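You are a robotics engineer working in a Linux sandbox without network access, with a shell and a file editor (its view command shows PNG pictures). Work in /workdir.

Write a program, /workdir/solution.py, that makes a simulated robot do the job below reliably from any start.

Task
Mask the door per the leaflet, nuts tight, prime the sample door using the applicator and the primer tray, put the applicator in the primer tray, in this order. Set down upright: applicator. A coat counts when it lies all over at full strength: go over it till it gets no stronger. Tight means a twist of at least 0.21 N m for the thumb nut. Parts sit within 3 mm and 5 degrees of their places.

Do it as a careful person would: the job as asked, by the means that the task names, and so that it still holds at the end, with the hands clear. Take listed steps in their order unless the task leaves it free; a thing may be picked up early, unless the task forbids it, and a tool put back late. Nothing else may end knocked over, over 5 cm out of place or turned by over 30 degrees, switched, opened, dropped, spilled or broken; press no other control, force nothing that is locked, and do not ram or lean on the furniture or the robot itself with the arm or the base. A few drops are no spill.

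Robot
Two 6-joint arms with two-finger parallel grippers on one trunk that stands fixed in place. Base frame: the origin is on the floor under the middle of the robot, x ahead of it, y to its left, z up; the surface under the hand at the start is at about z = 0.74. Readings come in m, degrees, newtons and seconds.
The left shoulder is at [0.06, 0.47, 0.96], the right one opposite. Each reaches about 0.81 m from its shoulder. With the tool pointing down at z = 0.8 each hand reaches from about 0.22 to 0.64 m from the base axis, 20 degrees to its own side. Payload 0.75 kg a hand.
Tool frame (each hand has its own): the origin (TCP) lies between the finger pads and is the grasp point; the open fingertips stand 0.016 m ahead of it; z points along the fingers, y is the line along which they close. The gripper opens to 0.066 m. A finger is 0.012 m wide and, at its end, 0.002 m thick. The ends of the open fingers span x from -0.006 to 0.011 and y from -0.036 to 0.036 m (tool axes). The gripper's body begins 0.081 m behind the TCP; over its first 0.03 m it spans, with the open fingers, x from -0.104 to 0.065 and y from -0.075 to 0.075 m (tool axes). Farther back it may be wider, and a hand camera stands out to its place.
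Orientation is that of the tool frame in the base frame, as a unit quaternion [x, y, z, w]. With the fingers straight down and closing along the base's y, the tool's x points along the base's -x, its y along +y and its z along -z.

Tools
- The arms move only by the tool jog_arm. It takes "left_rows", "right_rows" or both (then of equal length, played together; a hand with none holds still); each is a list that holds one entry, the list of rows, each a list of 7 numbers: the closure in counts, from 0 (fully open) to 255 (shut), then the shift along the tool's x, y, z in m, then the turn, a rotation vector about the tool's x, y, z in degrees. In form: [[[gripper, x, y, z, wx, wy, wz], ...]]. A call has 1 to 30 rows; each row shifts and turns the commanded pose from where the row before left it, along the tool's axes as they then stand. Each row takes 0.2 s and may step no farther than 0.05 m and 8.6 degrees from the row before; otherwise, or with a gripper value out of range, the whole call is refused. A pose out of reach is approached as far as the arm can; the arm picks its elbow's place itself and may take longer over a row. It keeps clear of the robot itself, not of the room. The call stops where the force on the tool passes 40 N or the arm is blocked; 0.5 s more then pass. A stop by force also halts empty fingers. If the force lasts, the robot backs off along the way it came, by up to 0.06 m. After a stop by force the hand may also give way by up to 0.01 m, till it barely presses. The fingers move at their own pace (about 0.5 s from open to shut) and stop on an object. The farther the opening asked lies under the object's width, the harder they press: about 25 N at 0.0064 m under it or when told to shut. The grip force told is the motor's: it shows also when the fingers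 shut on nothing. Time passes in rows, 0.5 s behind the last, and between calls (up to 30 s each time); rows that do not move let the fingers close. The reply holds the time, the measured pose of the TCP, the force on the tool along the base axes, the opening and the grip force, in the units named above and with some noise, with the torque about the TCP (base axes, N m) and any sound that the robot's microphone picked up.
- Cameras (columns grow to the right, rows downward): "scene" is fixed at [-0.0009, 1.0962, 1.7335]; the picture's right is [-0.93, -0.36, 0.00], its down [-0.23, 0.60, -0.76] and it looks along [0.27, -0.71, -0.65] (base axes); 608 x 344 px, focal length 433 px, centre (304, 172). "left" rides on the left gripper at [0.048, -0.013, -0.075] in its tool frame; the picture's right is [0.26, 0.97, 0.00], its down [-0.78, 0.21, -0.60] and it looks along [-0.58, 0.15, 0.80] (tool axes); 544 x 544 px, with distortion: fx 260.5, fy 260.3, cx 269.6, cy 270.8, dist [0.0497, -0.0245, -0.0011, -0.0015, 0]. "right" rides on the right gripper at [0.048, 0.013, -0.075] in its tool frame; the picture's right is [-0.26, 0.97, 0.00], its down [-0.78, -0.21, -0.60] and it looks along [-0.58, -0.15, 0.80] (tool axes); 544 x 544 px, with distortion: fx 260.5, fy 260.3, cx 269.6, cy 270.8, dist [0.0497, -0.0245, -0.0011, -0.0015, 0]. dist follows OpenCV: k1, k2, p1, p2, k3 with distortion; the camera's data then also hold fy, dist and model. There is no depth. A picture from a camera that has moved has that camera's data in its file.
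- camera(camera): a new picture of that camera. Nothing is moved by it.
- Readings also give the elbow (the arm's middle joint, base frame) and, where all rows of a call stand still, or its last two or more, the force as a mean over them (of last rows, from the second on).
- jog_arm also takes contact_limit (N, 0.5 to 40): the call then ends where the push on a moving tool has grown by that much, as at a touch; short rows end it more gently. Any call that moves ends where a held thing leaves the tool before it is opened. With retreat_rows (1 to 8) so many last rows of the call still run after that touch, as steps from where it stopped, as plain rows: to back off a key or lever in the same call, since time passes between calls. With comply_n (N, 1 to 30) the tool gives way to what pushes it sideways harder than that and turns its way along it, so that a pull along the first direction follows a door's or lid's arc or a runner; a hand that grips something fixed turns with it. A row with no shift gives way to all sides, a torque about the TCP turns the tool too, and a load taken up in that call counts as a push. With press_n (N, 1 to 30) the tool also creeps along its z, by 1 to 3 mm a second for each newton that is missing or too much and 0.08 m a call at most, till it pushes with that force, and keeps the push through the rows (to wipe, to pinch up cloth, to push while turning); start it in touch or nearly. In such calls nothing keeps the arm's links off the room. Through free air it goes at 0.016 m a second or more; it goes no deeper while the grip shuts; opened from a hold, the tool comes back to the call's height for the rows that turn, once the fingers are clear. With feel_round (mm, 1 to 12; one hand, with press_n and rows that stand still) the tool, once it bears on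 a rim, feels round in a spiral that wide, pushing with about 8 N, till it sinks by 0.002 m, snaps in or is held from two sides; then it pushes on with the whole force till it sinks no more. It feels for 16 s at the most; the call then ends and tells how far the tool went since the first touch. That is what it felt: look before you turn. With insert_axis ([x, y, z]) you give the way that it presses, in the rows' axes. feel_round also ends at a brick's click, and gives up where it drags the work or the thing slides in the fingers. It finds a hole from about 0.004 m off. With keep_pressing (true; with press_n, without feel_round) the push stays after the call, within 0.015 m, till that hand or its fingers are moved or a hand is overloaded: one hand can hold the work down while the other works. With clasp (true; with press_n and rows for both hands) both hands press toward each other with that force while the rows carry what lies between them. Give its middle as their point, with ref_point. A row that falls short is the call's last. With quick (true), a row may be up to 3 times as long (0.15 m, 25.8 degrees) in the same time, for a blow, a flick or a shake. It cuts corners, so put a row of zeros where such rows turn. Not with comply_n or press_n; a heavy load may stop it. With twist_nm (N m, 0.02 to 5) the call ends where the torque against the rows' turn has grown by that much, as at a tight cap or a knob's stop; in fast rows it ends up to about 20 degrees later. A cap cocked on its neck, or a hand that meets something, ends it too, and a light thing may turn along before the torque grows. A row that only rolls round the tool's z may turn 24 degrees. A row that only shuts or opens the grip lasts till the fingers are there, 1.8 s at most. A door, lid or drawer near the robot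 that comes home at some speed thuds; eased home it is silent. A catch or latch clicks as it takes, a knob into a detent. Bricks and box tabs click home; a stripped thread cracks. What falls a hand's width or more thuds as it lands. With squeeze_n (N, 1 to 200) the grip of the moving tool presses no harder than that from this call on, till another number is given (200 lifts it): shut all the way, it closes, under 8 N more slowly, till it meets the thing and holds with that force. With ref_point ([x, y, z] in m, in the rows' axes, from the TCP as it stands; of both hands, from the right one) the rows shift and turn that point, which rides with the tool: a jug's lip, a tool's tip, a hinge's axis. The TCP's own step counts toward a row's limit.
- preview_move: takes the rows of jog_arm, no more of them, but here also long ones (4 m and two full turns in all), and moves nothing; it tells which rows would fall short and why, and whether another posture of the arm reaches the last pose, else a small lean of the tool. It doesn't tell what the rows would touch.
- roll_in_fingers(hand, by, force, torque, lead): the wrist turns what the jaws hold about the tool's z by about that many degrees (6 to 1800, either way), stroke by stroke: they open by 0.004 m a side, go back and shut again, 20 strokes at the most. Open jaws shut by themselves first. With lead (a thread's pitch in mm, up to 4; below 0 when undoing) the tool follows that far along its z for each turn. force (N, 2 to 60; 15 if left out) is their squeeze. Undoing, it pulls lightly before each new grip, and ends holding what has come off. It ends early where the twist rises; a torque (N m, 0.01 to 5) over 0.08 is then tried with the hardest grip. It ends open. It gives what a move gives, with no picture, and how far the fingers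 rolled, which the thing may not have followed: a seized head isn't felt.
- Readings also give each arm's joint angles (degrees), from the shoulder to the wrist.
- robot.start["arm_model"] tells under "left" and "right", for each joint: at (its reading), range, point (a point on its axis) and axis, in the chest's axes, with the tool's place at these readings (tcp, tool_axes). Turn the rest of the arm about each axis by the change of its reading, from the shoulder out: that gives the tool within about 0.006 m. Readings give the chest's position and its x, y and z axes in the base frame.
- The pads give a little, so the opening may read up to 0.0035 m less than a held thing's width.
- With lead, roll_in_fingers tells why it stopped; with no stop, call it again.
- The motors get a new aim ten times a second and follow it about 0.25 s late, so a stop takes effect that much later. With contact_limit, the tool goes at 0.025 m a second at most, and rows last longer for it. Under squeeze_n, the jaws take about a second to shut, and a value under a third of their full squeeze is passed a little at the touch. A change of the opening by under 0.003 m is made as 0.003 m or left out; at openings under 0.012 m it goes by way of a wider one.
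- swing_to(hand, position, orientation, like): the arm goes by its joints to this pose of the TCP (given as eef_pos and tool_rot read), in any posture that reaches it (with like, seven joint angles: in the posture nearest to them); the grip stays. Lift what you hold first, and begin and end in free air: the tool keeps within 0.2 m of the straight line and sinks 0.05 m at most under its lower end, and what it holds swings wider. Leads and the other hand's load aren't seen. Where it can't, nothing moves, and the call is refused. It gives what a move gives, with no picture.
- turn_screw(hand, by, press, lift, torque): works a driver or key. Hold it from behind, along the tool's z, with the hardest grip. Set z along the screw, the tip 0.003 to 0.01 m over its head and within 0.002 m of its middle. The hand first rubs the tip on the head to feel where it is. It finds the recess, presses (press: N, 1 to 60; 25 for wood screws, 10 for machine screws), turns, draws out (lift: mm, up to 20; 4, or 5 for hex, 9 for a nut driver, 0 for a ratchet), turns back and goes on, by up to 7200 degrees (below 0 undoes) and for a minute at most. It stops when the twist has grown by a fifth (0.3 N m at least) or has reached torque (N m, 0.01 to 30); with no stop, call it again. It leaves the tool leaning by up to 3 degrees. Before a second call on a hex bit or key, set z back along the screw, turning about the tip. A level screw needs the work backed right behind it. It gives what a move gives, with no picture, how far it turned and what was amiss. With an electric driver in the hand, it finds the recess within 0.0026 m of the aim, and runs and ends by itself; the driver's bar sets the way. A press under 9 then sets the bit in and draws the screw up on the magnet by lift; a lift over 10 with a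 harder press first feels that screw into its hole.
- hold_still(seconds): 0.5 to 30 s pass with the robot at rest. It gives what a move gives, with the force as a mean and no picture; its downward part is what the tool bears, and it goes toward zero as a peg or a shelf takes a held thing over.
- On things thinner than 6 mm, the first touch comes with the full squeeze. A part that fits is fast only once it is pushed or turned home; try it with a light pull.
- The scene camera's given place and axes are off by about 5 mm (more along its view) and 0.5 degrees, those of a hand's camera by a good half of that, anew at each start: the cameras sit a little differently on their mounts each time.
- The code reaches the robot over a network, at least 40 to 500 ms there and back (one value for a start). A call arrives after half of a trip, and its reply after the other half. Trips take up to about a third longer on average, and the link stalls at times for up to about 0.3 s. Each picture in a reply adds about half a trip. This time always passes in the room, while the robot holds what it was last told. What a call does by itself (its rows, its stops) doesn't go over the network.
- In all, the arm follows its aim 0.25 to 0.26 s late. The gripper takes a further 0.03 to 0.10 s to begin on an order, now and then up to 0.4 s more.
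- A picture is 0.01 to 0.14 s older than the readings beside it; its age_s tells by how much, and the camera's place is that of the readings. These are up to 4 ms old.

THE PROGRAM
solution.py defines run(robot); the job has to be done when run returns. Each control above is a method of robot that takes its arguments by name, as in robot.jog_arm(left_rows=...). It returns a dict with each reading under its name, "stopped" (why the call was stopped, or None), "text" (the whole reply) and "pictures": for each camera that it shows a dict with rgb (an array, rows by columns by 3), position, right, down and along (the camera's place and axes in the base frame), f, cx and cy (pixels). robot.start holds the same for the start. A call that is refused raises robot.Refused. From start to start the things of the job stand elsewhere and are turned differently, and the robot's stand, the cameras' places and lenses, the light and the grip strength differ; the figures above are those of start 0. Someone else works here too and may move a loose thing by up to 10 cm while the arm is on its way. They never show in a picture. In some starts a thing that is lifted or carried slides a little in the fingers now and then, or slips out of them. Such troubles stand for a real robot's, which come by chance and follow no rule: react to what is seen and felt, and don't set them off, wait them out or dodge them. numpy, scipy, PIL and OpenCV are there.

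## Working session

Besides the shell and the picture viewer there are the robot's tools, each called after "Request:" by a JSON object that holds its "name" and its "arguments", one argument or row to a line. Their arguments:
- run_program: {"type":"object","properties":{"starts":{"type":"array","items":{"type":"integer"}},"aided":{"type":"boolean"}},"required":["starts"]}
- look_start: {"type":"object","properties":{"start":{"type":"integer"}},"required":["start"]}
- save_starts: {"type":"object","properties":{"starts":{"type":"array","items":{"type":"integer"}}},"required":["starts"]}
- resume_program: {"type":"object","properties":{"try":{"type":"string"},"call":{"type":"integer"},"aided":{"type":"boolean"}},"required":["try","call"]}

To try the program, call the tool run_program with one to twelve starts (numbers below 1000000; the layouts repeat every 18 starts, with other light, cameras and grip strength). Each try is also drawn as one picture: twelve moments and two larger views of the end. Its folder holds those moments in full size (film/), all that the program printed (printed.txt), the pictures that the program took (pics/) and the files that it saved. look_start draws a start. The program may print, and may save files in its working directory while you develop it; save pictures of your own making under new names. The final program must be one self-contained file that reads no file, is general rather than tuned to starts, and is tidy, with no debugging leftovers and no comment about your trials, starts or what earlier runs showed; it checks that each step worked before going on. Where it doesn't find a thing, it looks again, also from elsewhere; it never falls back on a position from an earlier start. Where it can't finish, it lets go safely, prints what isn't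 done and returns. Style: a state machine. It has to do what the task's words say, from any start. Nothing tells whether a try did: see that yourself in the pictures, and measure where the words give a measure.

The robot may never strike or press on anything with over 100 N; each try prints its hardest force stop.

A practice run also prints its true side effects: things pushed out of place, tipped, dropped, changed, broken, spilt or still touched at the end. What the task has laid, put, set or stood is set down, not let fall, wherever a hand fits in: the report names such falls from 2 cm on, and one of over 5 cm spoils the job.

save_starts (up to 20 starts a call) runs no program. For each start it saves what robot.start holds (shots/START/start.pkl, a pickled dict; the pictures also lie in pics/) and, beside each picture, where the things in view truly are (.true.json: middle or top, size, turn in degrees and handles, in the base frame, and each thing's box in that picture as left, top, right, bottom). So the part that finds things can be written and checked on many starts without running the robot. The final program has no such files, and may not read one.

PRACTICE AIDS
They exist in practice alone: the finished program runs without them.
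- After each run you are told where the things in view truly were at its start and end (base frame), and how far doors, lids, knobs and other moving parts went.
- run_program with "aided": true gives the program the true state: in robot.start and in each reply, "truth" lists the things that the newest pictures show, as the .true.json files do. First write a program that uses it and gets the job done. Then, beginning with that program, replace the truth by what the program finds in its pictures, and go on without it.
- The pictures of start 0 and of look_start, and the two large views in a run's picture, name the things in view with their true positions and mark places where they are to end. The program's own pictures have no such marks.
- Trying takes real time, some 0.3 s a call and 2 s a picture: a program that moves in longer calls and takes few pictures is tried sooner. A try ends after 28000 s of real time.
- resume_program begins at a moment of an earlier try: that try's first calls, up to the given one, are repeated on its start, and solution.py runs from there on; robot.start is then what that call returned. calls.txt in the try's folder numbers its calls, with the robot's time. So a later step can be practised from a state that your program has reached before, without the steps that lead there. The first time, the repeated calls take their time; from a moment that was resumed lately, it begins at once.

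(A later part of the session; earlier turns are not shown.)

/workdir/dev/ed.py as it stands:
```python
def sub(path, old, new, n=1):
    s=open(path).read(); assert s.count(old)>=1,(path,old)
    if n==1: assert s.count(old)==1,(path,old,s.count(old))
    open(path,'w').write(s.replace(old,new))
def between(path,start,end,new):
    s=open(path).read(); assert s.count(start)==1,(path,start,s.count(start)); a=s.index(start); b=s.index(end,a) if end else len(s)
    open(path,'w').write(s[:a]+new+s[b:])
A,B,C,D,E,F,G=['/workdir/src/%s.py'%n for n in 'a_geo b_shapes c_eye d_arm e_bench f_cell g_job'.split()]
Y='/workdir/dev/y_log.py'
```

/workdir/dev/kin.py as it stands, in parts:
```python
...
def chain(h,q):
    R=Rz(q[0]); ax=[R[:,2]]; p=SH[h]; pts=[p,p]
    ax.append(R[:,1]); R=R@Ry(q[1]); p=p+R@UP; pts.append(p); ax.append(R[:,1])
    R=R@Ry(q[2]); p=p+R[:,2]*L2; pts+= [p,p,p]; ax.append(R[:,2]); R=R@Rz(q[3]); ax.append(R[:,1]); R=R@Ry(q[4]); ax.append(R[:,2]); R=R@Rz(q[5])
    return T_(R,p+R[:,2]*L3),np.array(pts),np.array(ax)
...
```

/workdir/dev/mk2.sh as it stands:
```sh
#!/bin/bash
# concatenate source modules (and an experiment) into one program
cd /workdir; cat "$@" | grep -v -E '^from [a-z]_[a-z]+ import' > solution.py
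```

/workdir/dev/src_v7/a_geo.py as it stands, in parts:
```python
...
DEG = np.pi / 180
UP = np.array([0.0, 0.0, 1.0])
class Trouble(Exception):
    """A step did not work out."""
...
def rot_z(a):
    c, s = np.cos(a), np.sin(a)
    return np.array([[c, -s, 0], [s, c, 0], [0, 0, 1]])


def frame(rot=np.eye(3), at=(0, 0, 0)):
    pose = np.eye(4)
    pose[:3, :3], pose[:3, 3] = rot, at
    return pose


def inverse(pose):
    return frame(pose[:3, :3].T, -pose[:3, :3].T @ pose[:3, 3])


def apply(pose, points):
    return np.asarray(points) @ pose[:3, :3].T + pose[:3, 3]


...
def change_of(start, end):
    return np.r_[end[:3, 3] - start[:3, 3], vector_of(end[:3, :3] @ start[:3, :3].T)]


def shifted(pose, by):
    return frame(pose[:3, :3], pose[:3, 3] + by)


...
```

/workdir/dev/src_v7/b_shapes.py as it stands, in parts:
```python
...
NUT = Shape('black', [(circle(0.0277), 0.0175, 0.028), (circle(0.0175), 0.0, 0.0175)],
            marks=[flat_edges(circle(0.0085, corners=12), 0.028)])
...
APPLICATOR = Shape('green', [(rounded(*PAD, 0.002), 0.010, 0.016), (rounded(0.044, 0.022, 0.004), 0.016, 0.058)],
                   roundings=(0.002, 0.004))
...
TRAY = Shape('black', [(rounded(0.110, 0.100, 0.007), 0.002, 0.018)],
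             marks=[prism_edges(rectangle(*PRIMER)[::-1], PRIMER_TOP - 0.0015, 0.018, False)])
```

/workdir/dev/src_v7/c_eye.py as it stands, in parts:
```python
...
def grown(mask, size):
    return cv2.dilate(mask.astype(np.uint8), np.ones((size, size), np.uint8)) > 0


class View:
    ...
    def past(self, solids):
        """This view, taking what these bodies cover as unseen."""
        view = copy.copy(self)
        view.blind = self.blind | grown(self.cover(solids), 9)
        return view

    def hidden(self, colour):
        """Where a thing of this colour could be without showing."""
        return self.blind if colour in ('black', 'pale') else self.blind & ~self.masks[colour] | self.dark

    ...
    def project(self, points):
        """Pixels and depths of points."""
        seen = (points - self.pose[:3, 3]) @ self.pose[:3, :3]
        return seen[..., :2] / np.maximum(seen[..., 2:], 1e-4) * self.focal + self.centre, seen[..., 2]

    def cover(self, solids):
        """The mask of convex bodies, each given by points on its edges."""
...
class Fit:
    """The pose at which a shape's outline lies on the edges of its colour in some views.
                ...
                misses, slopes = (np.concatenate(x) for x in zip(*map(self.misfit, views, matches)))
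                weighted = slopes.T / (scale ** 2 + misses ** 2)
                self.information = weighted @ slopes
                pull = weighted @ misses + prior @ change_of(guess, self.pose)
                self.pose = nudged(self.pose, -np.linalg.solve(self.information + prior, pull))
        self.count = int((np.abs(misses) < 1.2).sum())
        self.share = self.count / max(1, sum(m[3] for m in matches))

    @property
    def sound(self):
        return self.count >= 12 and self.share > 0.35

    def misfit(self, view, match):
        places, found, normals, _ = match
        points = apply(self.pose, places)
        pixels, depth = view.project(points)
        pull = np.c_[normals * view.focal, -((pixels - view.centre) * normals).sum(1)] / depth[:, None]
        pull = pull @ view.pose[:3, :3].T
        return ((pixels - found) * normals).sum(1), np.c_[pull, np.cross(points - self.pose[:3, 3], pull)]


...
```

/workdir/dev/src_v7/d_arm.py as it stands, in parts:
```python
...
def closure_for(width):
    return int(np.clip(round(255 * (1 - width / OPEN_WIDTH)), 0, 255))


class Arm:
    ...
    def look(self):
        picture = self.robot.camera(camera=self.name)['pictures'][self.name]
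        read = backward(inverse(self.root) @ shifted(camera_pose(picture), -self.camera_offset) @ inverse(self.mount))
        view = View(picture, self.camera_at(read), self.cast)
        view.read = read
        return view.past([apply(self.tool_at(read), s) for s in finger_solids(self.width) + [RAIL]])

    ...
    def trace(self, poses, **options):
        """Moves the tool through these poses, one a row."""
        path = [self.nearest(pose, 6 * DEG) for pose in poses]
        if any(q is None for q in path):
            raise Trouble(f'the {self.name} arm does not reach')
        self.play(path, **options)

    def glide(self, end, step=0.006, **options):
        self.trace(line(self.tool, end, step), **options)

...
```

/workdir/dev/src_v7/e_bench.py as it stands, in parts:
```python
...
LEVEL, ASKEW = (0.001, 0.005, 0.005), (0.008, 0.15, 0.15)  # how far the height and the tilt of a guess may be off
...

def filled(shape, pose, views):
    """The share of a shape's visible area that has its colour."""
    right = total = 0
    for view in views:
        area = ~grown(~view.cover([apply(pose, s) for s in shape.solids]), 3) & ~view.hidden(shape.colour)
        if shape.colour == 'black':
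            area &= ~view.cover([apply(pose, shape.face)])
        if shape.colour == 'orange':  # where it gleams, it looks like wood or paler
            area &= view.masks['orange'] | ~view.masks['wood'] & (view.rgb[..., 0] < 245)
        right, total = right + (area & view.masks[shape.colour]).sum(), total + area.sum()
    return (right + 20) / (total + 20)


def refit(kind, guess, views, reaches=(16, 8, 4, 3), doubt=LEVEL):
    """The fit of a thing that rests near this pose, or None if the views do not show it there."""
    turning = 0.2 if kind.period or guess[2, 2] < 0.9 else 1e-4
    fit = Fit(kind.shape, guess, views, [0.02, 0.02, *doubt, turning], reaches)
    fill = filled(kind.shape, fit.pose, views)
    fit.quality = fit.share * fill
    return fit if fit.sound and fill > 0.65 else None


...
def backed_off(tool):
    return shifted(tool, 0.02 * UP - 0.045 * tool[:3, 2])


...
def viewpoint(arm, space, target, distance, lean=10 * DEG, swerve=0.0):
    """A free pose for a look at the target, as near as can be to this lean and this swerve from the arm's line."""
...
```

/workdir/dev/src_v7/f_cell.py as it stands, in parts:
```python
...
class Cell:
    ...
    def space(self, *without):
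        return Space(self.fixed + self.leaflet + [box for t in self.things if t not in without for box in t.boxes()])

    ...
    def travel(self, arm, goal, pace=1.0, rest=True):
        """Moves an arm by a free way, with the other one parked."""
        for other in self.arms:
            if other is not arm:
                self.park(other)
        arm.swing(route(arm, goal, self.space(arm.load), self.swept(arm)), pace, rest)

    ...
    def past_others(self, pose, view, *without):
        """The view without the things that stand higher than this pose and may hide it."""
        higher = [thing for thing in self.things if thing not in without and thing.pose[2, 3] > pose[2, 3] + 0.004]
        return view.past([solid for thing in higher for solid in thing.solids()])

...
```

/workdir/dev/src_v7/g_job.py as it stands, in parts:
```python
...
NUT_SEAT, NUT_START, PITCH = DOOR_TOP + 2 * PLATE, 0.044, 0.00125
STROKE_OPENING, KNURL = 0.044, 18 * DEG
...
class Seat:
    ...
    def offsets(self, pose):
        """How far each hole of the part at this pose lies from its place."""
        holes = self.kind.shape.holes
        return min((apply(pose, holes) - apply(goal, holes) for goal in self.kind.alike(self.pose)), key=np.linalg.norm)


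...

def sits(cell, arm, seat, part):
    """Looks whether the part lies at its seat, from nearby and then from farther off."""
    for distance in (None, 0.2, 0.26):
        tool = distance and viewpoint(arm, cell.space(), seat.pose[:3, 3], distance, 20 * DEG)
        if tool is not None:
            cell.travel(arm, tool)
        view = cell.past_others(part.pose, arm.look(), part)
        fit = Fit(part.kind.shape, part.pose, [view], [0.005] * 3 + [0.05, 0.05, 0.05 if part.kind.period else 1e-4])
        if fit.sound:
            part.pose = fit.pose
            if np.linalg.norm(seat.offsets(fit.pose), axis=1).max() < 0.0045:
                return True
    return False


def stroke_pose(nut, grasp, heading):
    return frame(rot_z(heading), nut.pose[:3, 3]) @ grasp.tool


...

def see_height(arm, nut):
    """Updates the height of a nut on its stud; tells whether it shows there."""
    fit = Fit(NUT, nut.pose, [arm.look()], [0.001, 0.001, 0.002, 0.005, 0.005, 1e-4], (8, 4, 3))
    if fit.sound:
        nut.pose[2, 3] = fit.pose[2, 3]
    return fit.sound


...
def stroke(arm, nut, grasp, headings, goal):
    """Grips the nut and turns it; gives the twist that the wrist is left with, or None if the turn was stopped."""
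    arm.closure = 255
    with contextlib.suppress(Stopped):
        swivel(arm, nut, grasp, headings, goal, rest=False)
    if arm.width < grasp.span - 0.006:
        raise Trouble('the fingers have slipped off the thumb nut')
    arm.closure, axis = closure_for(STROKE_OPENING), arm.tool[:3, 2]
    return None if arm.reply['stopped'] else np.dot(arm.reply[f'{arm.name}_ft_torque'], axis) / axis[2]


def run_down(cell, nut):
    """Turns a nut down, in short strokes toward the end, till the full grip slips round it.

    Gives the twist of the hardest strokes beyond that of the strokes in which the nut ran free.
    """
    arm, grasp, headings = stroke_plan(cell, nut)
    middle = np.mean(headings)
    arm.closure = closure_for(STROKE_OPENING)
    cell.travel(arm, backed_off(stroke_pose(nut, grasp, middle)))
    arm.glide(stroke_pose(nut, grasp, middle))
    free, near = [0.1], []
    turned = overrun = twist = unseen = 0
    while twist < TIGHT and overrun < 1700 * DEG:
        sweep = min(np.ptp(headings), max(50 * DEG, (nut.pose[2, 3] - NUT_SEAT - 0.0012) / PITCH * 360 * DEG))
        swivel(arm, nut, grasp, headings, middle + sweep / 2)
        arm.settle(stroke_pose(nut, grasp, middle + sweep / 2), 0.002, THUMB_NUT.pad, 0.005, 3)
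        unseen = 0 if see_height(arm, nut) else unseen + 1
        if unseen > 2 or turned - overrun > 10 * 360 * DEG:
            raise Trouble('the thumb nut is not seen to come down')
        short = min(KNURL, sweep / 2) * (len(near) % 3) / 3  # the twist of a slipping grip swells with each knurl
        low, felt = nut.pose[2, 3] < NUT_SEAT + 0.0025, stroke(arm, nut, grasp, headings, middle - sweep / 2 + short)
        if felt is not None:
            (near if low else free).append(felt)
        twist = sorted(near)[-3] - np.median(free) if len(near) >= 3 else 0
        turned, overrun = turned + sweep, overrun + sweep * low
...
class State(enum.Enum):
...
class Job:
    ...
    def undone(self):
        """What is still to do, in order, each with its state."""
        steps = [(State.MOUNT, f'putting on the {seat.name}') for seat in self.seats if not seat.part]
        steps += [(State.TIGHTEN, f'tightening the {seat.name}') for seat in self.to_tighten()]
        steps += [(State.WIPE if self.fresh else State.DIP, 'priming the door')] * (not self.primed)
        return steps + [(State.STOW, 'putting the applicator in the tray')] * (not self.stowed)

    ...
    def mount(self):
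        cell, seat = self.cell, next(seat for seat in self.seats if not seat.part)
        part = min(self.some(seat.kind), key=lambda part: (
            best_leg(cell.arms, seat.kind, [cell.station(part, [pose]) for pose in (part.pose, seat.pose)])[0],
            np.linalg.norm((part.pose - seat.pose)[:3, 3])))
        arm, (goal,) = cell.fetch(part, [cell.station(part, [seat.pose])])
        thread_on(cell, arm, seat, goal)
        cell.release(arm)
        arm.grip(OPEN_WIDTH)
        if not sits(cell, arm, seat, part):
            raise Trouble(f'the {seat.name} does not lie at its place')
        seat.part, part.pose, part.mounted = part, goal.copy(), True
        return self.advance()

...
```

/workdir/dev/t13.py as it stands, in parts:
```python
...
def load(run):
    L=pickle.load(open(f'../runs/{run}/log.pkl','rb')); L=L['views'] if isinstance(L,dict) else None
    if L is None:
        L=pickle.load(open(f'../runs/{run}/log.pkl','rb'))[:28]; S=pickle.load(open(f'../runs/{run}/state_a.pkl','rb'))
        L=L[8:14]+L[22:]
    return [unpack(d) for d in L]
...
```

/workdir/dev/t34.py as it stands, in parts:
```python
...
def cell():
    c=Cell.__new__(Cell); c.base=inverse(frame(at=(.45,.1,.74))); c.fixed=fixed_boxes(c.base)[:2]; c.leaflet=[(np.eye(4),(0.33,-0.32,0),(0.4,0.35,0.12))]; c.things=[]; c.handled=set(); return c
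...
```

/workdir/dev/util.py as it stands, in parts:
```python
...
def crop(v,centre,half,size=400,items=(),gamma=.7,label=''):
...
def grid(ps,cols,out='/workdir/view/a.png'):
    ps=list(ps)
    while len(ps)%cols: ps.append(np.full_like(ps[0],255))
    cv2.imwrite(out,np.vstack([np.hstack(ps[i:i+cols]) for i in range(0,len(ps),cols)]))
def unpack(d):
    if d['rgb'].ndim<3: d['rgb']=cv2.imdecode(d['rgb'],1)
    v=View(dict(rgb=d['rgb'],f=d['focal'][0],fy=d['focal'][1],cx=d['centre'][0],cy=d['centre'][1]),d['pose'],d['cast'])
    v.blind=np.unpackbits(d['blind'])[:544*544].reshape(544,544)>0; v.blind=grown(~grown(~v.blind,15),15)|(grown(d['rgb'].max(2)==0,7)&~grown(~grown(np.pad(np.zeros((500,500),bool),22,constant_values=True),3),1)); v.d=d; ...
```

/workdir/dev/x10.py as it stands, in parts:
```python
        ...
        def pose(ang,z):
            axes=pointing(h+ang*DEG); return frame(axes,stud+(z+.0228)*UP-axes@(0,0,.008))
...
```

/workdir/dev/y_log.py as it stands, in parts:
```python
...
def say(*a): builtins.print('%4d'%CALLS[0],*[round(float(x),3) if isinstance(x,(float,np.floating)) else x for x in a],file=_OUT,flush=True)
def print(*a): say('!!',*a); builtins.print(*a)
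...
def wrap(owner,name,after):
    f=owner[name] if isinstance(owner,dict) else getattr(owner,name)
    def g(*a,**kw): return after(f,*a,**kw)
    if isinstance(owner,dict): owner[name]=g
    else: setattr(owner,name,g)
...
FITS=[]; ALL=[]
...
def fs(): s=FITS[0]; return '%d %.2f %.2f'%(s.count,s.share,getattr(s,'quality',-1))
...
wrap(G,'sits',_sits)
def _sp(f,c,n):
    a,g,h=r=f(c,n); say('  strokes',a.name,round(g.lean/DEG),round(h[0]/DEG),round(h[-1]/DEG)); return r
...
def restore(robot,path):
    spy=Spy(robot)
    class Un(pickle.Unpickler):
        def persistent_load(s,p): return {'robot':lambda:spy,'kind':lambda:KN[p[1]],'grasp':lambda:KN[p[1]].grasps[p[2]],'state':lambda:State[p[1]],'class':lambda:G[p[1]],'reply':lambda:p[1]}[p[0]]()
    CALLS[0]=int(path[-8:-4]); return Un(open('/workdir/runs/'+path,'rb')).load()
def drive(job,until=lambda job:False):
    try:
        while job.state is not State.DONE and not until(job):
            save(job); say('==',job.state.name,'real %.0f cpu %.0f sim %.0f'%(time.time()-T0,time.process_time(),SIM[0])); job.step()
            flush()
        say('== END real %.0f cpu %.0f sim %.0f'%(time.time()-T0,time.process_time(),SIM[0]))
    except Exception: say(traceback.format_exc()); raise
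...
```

```bash
cd /workdir/dev; cat util.py; cat > t50.py <<'EOF'
from util import *
from g_job import *
L=pickle.load(open('../runs/034_start105/log.pkl','rb'))
ims=[]
for d in L:
    if d['n'] in (409,):
        v=unpack(d); P=d['tool']@inverse(d['hold'])
        v=v.past([apply(P,s) for s in APPLICATOR.solids])
        g=frame(rot_z(169*DEG),(0.158,-0.306,0))
        f=Fit(TRAY,g,[v],[0.02,0.02,*LEVEL,0.2],(30,16,8,4,3))
        print(f.count,f.share,filled(TRAY,f.pose,[v]),f.pose[:3,3])
        area = ~grown(~v.cover([apply(f.pose, s) for s in TRAY.solids]), 3) & ~v.hidden('black') & ~v.cover([apply(f.pose, TRAY.face)])
        im=v.rgb.copy(); ims.append(im.copy()); im[area&v.masks['black']]=(0,255,0); im[area&~v.masks['black']]=(255,0,0); im[v.blind]//=2
        ims.append(im); print(area.sum())
grid(ims,2)
EOF
python t50.py
```

```text
import sys,glob,pickle,time; sys.path.insert(0,'/workdir/src')
from d_arm import *
np.set_printoptions(precision=3,suppress=True,linewidth=170)
def mkview(rgb,pose,cast,tool=None,width=.066,name='left'):
    v=View(dict(rgb=rgb,f=260.5,fy=260.3,cx=269.6,cy=270.8),pose,cast)
    if tool is not None: v.blind|=grown(v.cover([apply(tool,s) for s in finger_solids(width)]),9)
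    return v
def crop(v,centre,half,size=400,items=(),gamma=.7,label=''):
    c,d=v.project(np.array(centre)); h=half/d*v.focal[0]; k=size/(2*h)
    A=np.array([[-k,0,size/2+k*c[0]],[0,-k,size/2+k*c[1]]])
    im=cv2.warpAffine(v.rgb,A,(size,size),flags=cv2.INTER_CUBIC); im=(255*(im/255.)**gamma).astype(np.uint8)[:,:,::-1].copy()
    for P,col in items:
        px=v.project(P)[0] if P.shape[1]==3 else P
        for p in px@A[:,:2].T+A[:,2]:
            if np.abs(p).max()<5000: cv2.circle(im,(int(p[0]*4),int(p[1]*4)),4,col,-1,cv2.LINE_AA,2)
    cv2.putText(im,label,(3,14),0,.45,(0,0,255)); return im
def grid(ps,cols,out='/workdir/view/a.png'):
    ps=list(ps)
    while len(ps)%cols: ps.append(np.full_like(ps[0],255))
    cv2.imwrite(out,np.vstack([np.hstack(ps[i:i+cols]) for i in range(0,len(ps),cols)]))
def unpack(d):
    if d['rgb'].ndim<3: d['rgb']=cv2.imdecode(d['rgb'],1)
    v=View(dict(rgb=d['rgb'],f=d['focal'][0],fy=d['focal'][1],cx=d['centre'][0],cy=d['centre'][1]),d['pose'],d['cast'])
    v.blind=np.unpackbits(d['blind'])[:544*544].reshape(544,544)>0; v.blind=grown(~grown(~v.blind,15),15)|(grown(d['rgb'].max(2)==0,7)&~grown(~grown(np.pad(np.zeros((500,500),bool),22,constant_values=True),3),1)); v.d=d; return v
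60 0.5555555555555556 0.7941176470588235 [ 0.158 -0.305 -0.   ]
14
```

View /workdir/view/a.png

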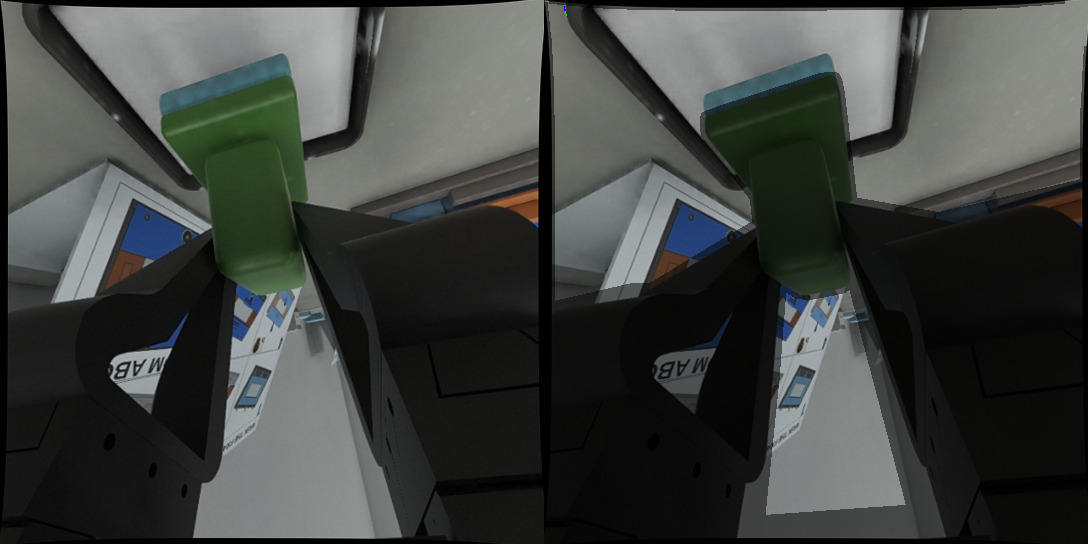

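```bash
cd /workdir/dev; cat > /tmp/e1.py <<'EOF'
import sys; sys.path.insert(0,'/workdir/dev')
from ed import *
between(E,'def filled(','def refit(','''def filled(shape, pose, views):
    """The share of a shape's visible area that has its colour; a mere sliver of it counts for little."""
    right = total = 20
    for view in views:
        body = view.cover([apply(pose, s) for s in shape.solids])
        area, sliver = ~grown(~body, 3) & ~view.hidden(shape.colour), 0.003 * body.sum()
        if shape.colour == 'black':
            area &= ~view.cover([apply(pose, shape.face)])
        if shape.colour == 'orange':  # where it gleams, it looks like wood or paler
            area &= view.masks['orange'] | ~view.masks['wood'] & (view.rgb[..., 0] < 245)
        right, total = right + sliver + (area & view.masks[shape.colour]).sum(), total + sliver + area.sum()
    return right / total


''')
sub(G,'''    @property
    def loose(self):''','''    @property
    def empty(self):
        return not (self.part and self.part.mounted)

    @property
    def loose(self):''')
between(G,'def sits(','def stroke_pose(','''def far_views(cell, arm, pose):
    """Views of a place from farther and farther off."""
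    for distance in (0.2, 0.26):
        tool = viewpoint(arm, cell.space(), pose[:3, 3], distance, 20 * DEG)
        if tool is not None:
            cell.travel(arm, tool)
            yield arm.look()


def sits(cell, arm, seat, part):
    """Looks whether the part lies at its seat, from nearby and then from farther off."""
    spread = [0.005] * 3 + [0.05, 0.05, 0.05 if part.kind.period else 1e-4]
    for view in itertools.chain([arm.look()], far_views(cell, arm, seat.pose)):
        fit = Fit(part.kind.shape, part.pose, [cell.past_others(part.pose, view, part)], spread)
        if fit.sound:
            part.pose = fit.pose
            if np.linalg.norm(seat.offsets(fit.pose), axis=1).max() < 0.0045:
                return True
    return False


''')
between(G,'def see_height(','    arm.closure = 255','''def see_height(nut, view):
    """Updates the height of a nut on its stud; tells whether it shows there."""
    fit = Fit(NUT, nut.pose, [view], [0.001, 0.001, 0.002, 0.005, 0.005, 1e-4], (8, 4, 3))
    if fit.sound:
        nut.pose[2, 3] = fit.pose[2, 3]
    return fit.sound


def reach_round(cell, arm, nut, tool):
    """Brings the open fingers round a nut, if it is still on its stud."""
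    arm.closure = closure_for(STROKE_OPENING)
    cell.travel(arm, backed_off(tool))
    if not see_height(nut, arm.look()):
        nut.mounted = any(see_height(nut, view) for view in far_views(cell, arm, nut.pose))
        if not nut.mounted:
            raise Trouble('the thumb nut is not on its stud')
        cell.travel(arm, backed_off(tool))
    arm.glide(tool)


def swivel(arm, nut, grasp, headings, goal, **options):
    """Turns the hand round the nut from the nearest of these headings to the goal; shut, it does not rise."""
    now = min(headings, key=lambda heading: np.linalg.norm(change_of(stroke_pose(nut, grasp, heading), arm.tool)))
    way = np.linspace(now, goal, 2 + int(abs(goal - now) / (8 * DEG)))[1:]
    sag = min(0, (arm.tool - stroke_pose(nut, grasp, now))[2, 3]) * (arm.closure == 255)
    arm.trace([shifted(stroke_pose(nut, grasp, heading), sag * UP) for heading in way], free=False, **options)


def stroke(arm, nut, grasp, headings, goal):
    """Grips the nut and turns it; gives the twist that the wrist is left with, or None if the turn was stopped."""
''')
sub(G,'''    """Turns a nut down, in short strokes toward the end, till''','''    """Turns a nut down, in short strokes at the start and toward the end, till''')
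sub(G,'''    arm.closure = closure_for(STROKE_OPENING)
    cell.travel(arm, backed_off(stroke_pose(nut, grasp, middle)))
    arm.glide(stroke_pose(nut, grasp, middle))
''','''    reach_round(cell, arm, nut, stroke_pose(nut, grasp, middle))
''')
sub(G,'''        sweep = min(np.ptp(headings), max(50 * DEG, (nut.pose[2, 3] - NUT_SEAT - 0.0012) / PITCH * 360 * DEG))
''','''        to_go = (nut.pose[2, 3] - NUT_SEAT - 0.0012) / PITCH * 360 * DEG
        sweep = min(np.ptp(headings), 70 * DEG + turned / 3, max(50 * DEG, to_go))
''')
sub(G,'see_height(arm, nut) else','see_height(nut, arm.look()) else')
sub(G,"for seat in self.seats if not seat.part]","for seat in self.seats if seat.empty]")
sub(G,"for seat in self.seats if not seat.part)","for seat in self.seats if seat.empty)")
sub(G,"seat.part, part.pose, part.mounted = part, goal.copy(), True","seat.part, seat.twists, part.pose, part.mounted = part, [], goal.copy(), True")
sub(Y,"def _sp(f,c,n):","""def _sh(f,n,v):
    z=n.pose[2,3]; r=f(n,v); d=np.linalg.norm((v.pose-n.pose)[:3,3])
    if not r or d>0.125: say('  height',r,'d %.3f z %.1f->%.1f'%(d,z*1000,n.pose[2,3]*1000),fs(),(FITS[0].pose-n.pose)[:2,3]*1000)
    return r
wrap(G,'see_height',_sh)
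def _sp(f,c,n):""")
EOF
python /tmp/e1.py; awk 'length>120' ../src/*.py; ls ../runs/034_start112/state*; cat > e51.py <<'EOF'
from y_log import *
def run(robot):
    job=restore(robot,'034_start112/state_0284.pkl')
    drive(job, lambda j: j.state is State.DIP)
EOF
cd ..; dev/mk2.sh src/[a-g]_*.py dev/y_log.py dev/e51.py; python -c "import solution"; grep -n '^28[3-5]' runs/034_start112/calls.txt | cut -c1-100; head -3 runs/034_start112/calls.txt | cut -c1-200
```

```text
../runs/034_start112/state_0067.pkl
../runs/034_start112/state_0088.pkl
../runs/034_start112/state_0113.pkl
../runs/034_start112/state_0123.pkl
../runs/034_start112/state_0148.pkl
../runs/034_start112/state_0172.pkl
../runs/034_start112/state_0199.pkl
../runs/034_start112/state_0223.pkl
../runs/034_start112/state_0245.pkl
../runs/034_start112/state_0257.pkl
../runs/034_start112/state_0259.pkl
../runs/034_start112/state_0284.pkl
../runs/034_start112/state_0293.pkl
../runs/034_start112/state_0295.pkl
../runs/034_start112/state_0320.pkl
../runs/034_start112/state_0327.pkl
../runs/034_start112/state_0329.pkl
../runs/034_start112/state_0354.pkl
../runs/034_start112/state_0360.pkl
../runs/034_start112/state_0362.pkl
../runs/034_start112/state_0387.pkl
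../runs/034_start112/state_0394.pkl
../runs/034_start112/state_0396.pkl
../runs/034_start112/state_0421.pkl
../runs/034_start112/state_0428.pkl
283:283 694.2 s jog_arm
284:284 694.5 s camera
285:285 702.7 s jog_arm
1 4.4 s jog_arm
2 7.7 s jog_arm
3 12.8 s jog_arm
```

Request:
{"name": "resume_program", "arguments": {
  "try": "034_start112",
  "call": 284
}}

```text
start 112: the program ran to its end; ended at 990 s after 133 calls; force stops 0; side effects: none; picture: runs/035_start112/film.png
truly, at the start (base frame, m): end shield middle [0.412, 0.353, 0.75], turned -88.0 degrees; side shield middle [0.575, 0.448, 0.751], turned -3.0 degrees; end shield middle [0.434, -0.033, 0.75], turned -91.0 degrees; side shield middle [0.437, 0.631, 0.751], turned -39.0 degrees; thumb nut middle [0.419, -0.121, 0.754], turned -175.0 degrees; thumb nut middle [0.284, 0.093, 0.754], turned -22.0 degrees; applicator middle [0.448, -0.364, 0.769], turned 130.0 degrees; sample door middle [0.445, 0.13, 0.761], turned -90.0 degrees; primer tray middle [0.458, -0.229, 0.749], turned 174.0 degrees; mask tray top [0.458, -0.229, 0.744], turned 174.0 degrees
truly, at the end (base frame, m): end shield middle [0.446, 0.229, 0.781], turned -90.0 degrees; side shield middle [0.529, 0.13, 0.781], turned -90.0 degrees; end shield middle [0.445, 0.029, 0.781], turned -90.0 degrees; side shield middle [0.362, 0.129, 0.781], turned 90.0 degrees; thumb nut middle [0.337, 0.13, 0.798], turned -101.0 degrees; applicator middle [0.448, -0.364, 0.769], turned 130.0 degrees; sample door middle [0.445, 0.13, 0.761], turned -90.0 degrees; primer tray middle [0.458, -0.229, 0.749], turned 174.0 degrees
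tighten: the thumb nut is not on its stud
mount: the thumb nut cannot be brought to its place
mount: the thumb nut cannot be brought to its place
mount: the thumb nut cannot be brought to its place
mount: the thumb nut cannot be brought to its place
not done: putting on the far thumb nut
not done: tightening the far thumb nut
not done: tightening the near thumb nut
not done: priming the door
not done: putting the applicator in the tray
```

```bash
cd /workdir; cut -c1-220 runs/035_start112/out.txt | head -50; ls runs/035_start112/pics | tail -3
```

```text
 284 == TIGHTEN real 601 cpu 1 sim 0
 284   strokes left 14 41 -109
 287   height False d 0.173 z 43.8->43.8 0 0.00 -1.00 [0. 0.]
 289   height False d 0.196 z 43.8->43.8 2 0.05 -1.00 [-0.39 -1.45]
 291   height False d 0.253 z 43.8->43.8 4 0.09 -1.00 [ 0.07 -0.53]
 291 !! tighten: the thumb nut is not on its stud
 291 == RECOVER real 620 cpu 4 sim 712
 291 == SURVEY real 620 cpu 4 sim 712
 316   locate primer tray  11 cpu 1 13 -359 -1 t1 n617 q0.66
 316   locate applicator  4 cpu 0 3 -495 1 t0 n119 q0.98
 316   locate thumb nut  17 cpu 1 
 316   locate thumb nut askew 481 cpu 16 -203 -420 8 t73 n18 q0.35 | -230 586 44 t73 n19 q0.38 | -226 576 58 t73 n19 q0.38 | 101 -37 35 t73 n74 q0.28
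 316 stock complete False prime 13 -359 -1 173 tilt 1 | appli 3 -495 1 129 tilt 0
 341   locate primer tray  11 cpu 2 14 -359 -1 t1 n776 q0.66
 341   locate applicator  3 cpu 0 3 -494 0 t1 n279 q0.97
 341   locate thumb nut  16 cpu 1 
 341   locate thumb nut askew 480 cpu 34 114 -13 45 t73 n222 q0.89
 341 stock complete True prime 14 -359 -1 173 tilt 1 | appli 3 -494 0 130 tilt 1 | thumb 114 -13 45 -115 tilt 73
 341 == MOUNT real 777 cpu 72 sim 812
 341 !! mount: the thumb nut cannot be brought to its place
 341 == RECOVER real 782 cpu 78 sim 812
 341 == SURVEY real 782 cpu 78 sim 812
 366   locate primer tray  11 cpu 1 13 -359 -1 t1 n684 q0.62
 366   locate applicator  4 cpu 0 3 -495 1 t0 n195 q0.95
 366   locate thumb nut  17 cpu 1 113 -13 45 t73 n179 q0.87
 366 stock complete True prime 13 -359 -1 173 tilt 1 | appli 3 -495 1 129 tilt 0 | thumb 113 -13 45 -114 tilt 73
 366 == MOUNT real 831 cpu 84 sim 881
 366 !! mount: the thumb nut cannot be brought to its place
 366 == RECOVER real 836 cpu 90 sim 881
 366 == SURVEY real 836 cpu 90 sim 881
 391   locate primer tray  11 cpu 1 13 -359 -1 t1 n635 q0.68
 391   locate applicator  4 cpu 0 3 -495 1 t0 n207 q0.97
 391   locate thumb nut  17 cpu 1 113 -13 45 t73 n180 q0.85
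 391 stock complete True prime 13 -359 -1 173 tilt 1 | appli 3 -495 1 129 tilt 0 | thumb 113 -13 45 -114 tilt 73
 391 == MOUNT real 872 cpu 96 sim 927
 391 !! mount: the thumb nut cannot be brought to its place
 391 == RECOVER real 879 cpu 103 sim 927
 391 == SURVEY real 879 cpu 103 sim 927
 416   locate primer tray  11 cpu 1 15 -359 -1 t1 n663 q0.66
 416   locate applicator  4 cpu 0 3 -495 1 t1 n206 q0.97
 416   locate thumb nut  17 cpu 1 113 -13 45 t73 n183 q0.89
 416 stock complete True prime 15 -359 -1 173 tilt 1 | appli 3 -495 1 129 tilt 1 | thumb 113 -13 45 -115 tilt 73
 416 == MOUNT real 919 cpu 109 sim 977
 416 !! mount: the thumb nut cannot be brought to its place
 416 == GIVE_UP real 924 cpu 115 sim 977
 416 == FINISH real 924 cpu 115 sim 977
 417 !! not done: putting on the far thumb nut
 417 !! not done: tightening the far thumb nut
 417 !! not done: tightening the near thumb nut
 417 !! not done: priming the door
466_right.png
468_right.json
468_right.png
```

View /workdir/runs/035_start112/film.png

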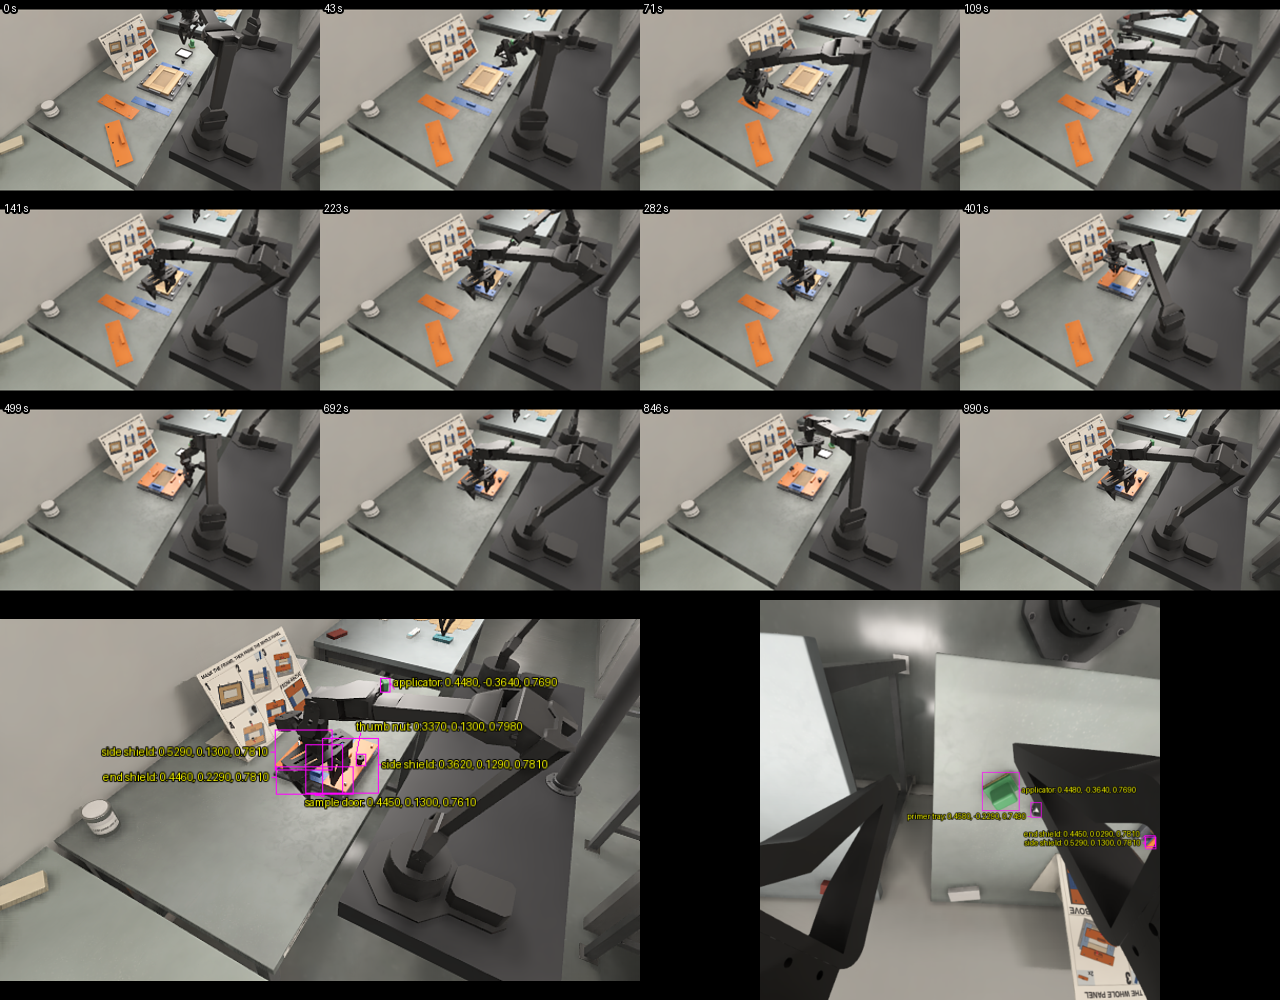

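```bash
cd /workdir/dev; cat > t51.py <<'EOF'
from util import *
from g_job import *
L=pickle.load(open('../runs/035_start112/log.pkl','rb'))
ims=[]
for d in L:
    if d['n'] in (287,289,291) or 316<d['n']<342:
        v=unpack(d)
        c=np.array([.113,-.013,.045])
        px,dep=v.project(c)
        if dep>0.05 and (px>20).all() and (px<520).all() and not v.blind[int(px[1]),int(px[0])]:
            ims.append(crop(v,c,0.05,300,label=str(d['n'])))
grid(ims,4)
EOF
python t51.py
```

```text
(no output)
```

View /workdir/view/a.png

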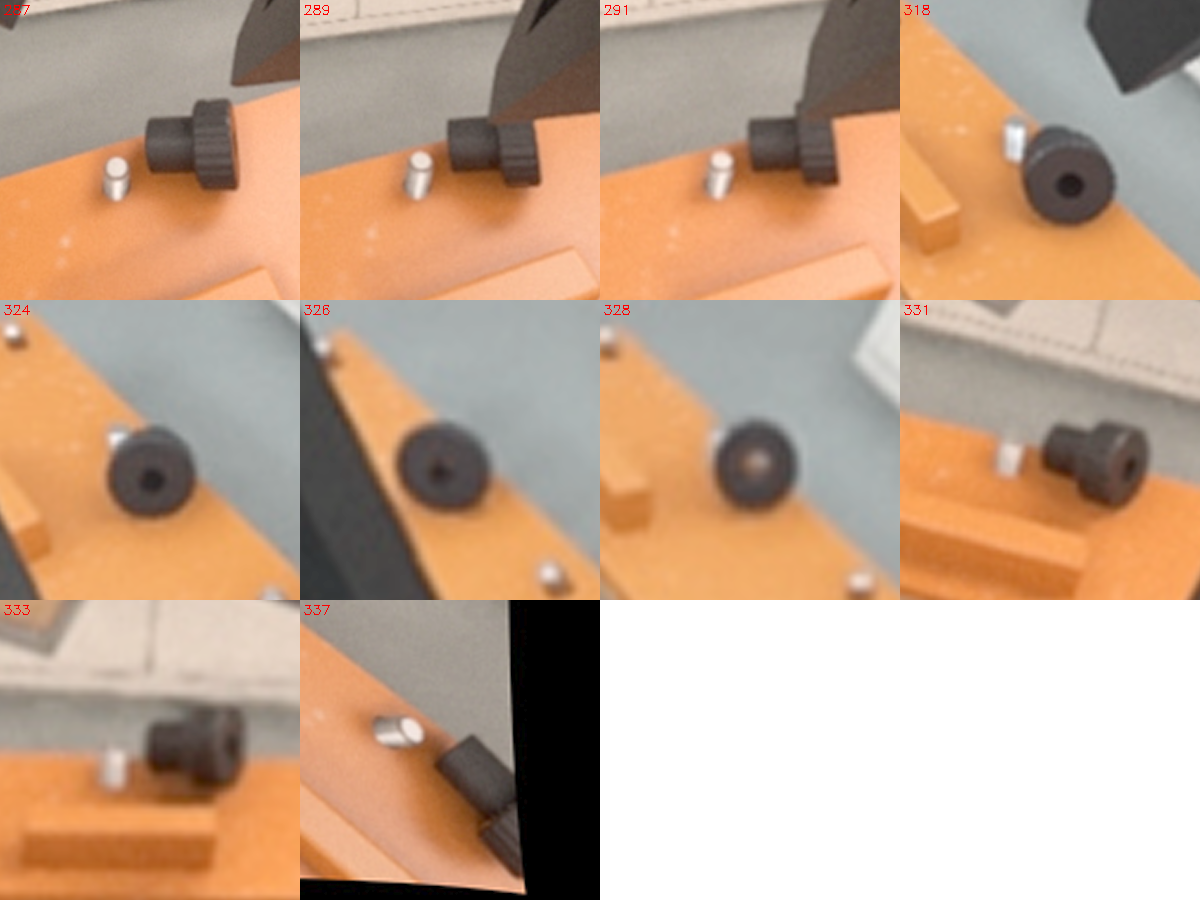

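```bash
cd /workdir; sed -i 's/state_0284/state_0245/' dev/e51.py; dev/mk2.sh src/[a-g]_*.py dev/y_log.py dev/e51.py
```

```text
(no output)
```

Request:
{"name": "resume_program", "arguments": {
  "try": "034_start112",
  "call": 245
}}

```text
start 112: the program ran to its end; ended at 1110 s after 155 calls; force stops 0; side effects: none; picture: runs/036_start112/film.png
truly, at the start (base frame, m): end shield middle [0.412, 0.353, 0.75], turned -88.0 degrees; side shield middle [0.575, 0.448, 0.751], turned -3.0 degrees; end shield middle [0.434, -0.033, 0.75], turned -91.0 degrees; side shield middle [0.437, 0.631, 0.751], turned -39.0 degrees; thumb nut middle [0.419, -0.121, 0.754], turned -175.0 degrees; thumb nut middle [0.284, 0.093, 0.754], turned -22.0 degrees; applicator middle [0.448, -0.364, 0.769], turned 130.0 degrees; sample door middle [0.445, 0.13, 0.761], turned -90.0 degrees; primer tray middle [0.458, -0.229, 0.749], turned 174.0 degrees; mask tray top [0.458, -0.229, 0.744], turned 174.0 degrees
truly, at the end (base frame, m): end shield middle [0.446, 0.229, 0.781], turned -90.0 degrees; side shield middle [0.529, 0.13, 0.781], turned -90.0 degrees; end shield middle [0.445, 0.029, 0.781], turned -90.0 degrees; side shield middle [0.362, 0.129, 0.781], turned 90.0 degrees; thumb nut middle [0.337, 0.13, 0.79], turned -120.0 degrees; thumb nut middle [0.553, 0.13, 0.79], turned 61.0 degrees; applicator middle [0.448, -0.364, 0.769], turned 130.0 degrees; sample door middle [0.445, 0.13, 0.761], turned -90.0 degrees; primer tray middle [0.458, -0.229, 0.749], turned 174.0 degrees; leaflet middle [0.756, 0.037, 0.873], turned -94.0 degrees
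the far thumb nut is down and resists with 0.22 N m
the near thumb nut is down and resists with 0.22 N m
```

```bash
cd /workdir; cut -c1-160 runs/036_start112/out.txt
```

```text
 245 == TIGHTEN real 311 cpu 1 sim 0
 245   strokes left 14 41 -109
 248   height True d 0.176 z 44.0->43.6 44 1.00 -1.00 [0.38 0.47]
 252   stroke z 44.2 40 0.89 -1.00 turn 70 drift [ 0.61  1.89 -0.74] twist -0.05 w 0.027
 256   stroke z 43.5 45 1.02 -1.00 turn 93 drift [ 0.64  1.56 -0.64] twist 0.024 w 0.026
 260   unsettled [ 0.72  0.54 -1.13  0.01 -0.52 -0.15]
 262   stroke z 43.4 43 0.93 -1.00 turn 124 drift [-0.44 -1.28 -0.39] twist 0.017 w 0.027
 266   stroke z 42.9 45 0.98 -1.00 turn 149 drift [ 0.44  0.2  -0.56] twist 0.02 w 0.026
 271   stroke z 42.4 46 1.00 -1.00 turn 150 drift [-0.31  0.94 -1.11] twist 0.05 w 0.026
 274   stroke z 41.8 45 0.96 -1.00 turn 150 drift [ 0.68  1.43 -0.51] twist 0.05 w 0.026
 277   stroke z 41.3 45 1.00 -1.00 turn 149 drift [ 0.03  1.55 -1.68] twist 0.08 w 0.026
 280   stroke z 41.4 42 0.89 -1.00 turn 149 drift [ 1.72  3.07 -0.77] twist -0.011 w 0.026
 284   stroke z 40.8 38 0.83 -1.00 turn 150 drift [-0.29 -1.34 -0.76] twist 0.094 w 0.026
 287   stroke z 40.1 41 0.89 -1.00 turn 149 drift [ 0.86  0.26 -0.27] twist -0.024 w 0.026
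 290   stroke z 39.7 36 0.78 -1.00 turn 149 drift [ 0.24 -0.68 -0.55] twist 0.083 w 0.026
 293   stroke z 39.3 38 0.83 -1.00 turn 150 drift [-0.3  -0.02 -0.48] twist 0.013 w 0.026
 297   stroke z 38.7 37 0.80 -1.00 turn 149 drift [ 0.4   0.27 -0.71] twist 0.067 w 0.026
 301   stroke z 38.2 40 0.87 -1.00 turn 149 drift [ 0.45 -0.32 -0.71] twist 0.122 w 0.026
 304   stroke z 37.9 34 0.74 -1.00 turn 137 drift [ 2.37  1.84 -0.6 ] twist 0.001 w 0.026
 307   stroke z 37.0 45 0.98 -1.00 turn 40 drift [ 0.29  0.64 -0.65] twist 0.0 w 0.026
 310   stroke z 36.5 43 0.96 -1.00 turn 49 drift [ 0.34  0.79 -0.05] twist 0.008 w 0.027
 313   stroke z 36.4 43 0.93 -1.00 turn 42 drift [ 0.75 -0.42  0.05] twist 0.286 w 0.027
 316   stroke z 36.2 44 1.00 -1.00 turn 36 drift [ 0.44  2.45 -0.39] twist 0.283 w 0.026
 319   stroke z 36.3 46 1.00 -1.00 turn 49 drift [ 1.29  1.44 -0.61] twist 0.261 w 0.027
 321 !! the far thumb nut is down and resists with 0.22 N m
 321 == TIGHTEN real 490 cpu 7 sim 857
 321   strokes left 0 55 -155
 323   height True d 0.171 z 44.0->44.4 38 0.97 -1.00 [0.43 0.04]
 327   stroke z 44.4 40 0.93 -1.00 turn 70 drift [-0.33 -0.78  0.11] twist 0.02 w 0.027
 331   stroke z 44.0 36 0.84 -1.00 turn 93 drift [ 0.67  1.11 -0.18] twist 0.08 w 0.026
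 334   stroke z 44.6 34 0.81 -1.00 turn 124 drift [ 1.13  1.24 -0.31] twist 0.01 w 0.027
 337   stroke z 43.1 36 0.84 -1.00 turn 165 drift [ 1.26  0.74 -0.56] twist 0.089 w 0.027
 342   stroke z 42.6 38 0.88 -1.00 turn -151 drift [ 2.13 -0.09 -0.31] twist 0.081 w 0.026
 346   stroke z 42.0 39 0.89 -1.00 turn -150 drift [ 0.4  -1.1  -0.14] twist 0.071 w 0.026
 350   stroke z 41.0 39 0.89 -1.00 turn -150 drift [ 0.91  0.08 -0.63] twist 0.049 w 0.026
 354   stroke z 40.3 38 0.88 -1.00 turn -150 drift [ 1.77 -0.12 -0.35] twist 0.12 w 0.026
 358   stroke z 39.5 39 0.91 -1.00 turn -150 drift [ 1.08  0.23 -0.4 ] twist 0.03 w 0.026
 362   stroke z 38.8 36 0.86 -1.00 turn -150 drift [-0.84 -0.9  -0.86] twist 0.071 w 0.026
 366   stroke z 37.8 36 0.86 -1.00 turn -150 drift [-0.23  0.64 -0.68] twist 0.061 w 0.026
 370   stroke z 37.9 37 0.84 -1.00 turn 44 drift [ 0.51  0.2  -0.4 ] twist 0.021 w 0.027
 375   stroke z 37.2 37 0.90 -1.00 turn 137 drift [-1.09 -0.63 -0.54] twist 0.071 w 0.027
 379   stroke z 37.2 38 0.86 -1.00 turn 49 drift [ 0.16 -0.3  -0.37] twist 0.11 w 0.027
 382   stroke z 36.8 37 0.84 -1.00 turn 43 drift [-0.28  1.13 -0.89] twist 0.09 w 0.026
 385   stroke z 36.9 38 0.86 -1.00 turn 36 drift [-2.38  3.89 -0.07] twist 0.37 w 0.026
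 390   stroke z 36.7 36 0.82 -1.00 turn 49 drift [-1.83  5.27 -0.32] twist 0.265 w 0.026
 394   stroke z 36.8 39 0.91 -1.00 turn 42 drift [-1.73  4.18 -0.28] twist 0.501 w 0.026
 398   stroke z 36.7 39 0.89 -1.00 turn 37 drift [-1.19  2.95 -1.63] twist 0.29 w 0.026
 400 !! the near thumb nut is down and resists with 0.22 N m
 400 == END real 652 cpu 14 sim 1110
```

```bash
cd /workdir; dev/mk2.sh src/[a-g]_*.py dev/y_log.py; python -c "import solution"
```

```text
(no output)
```

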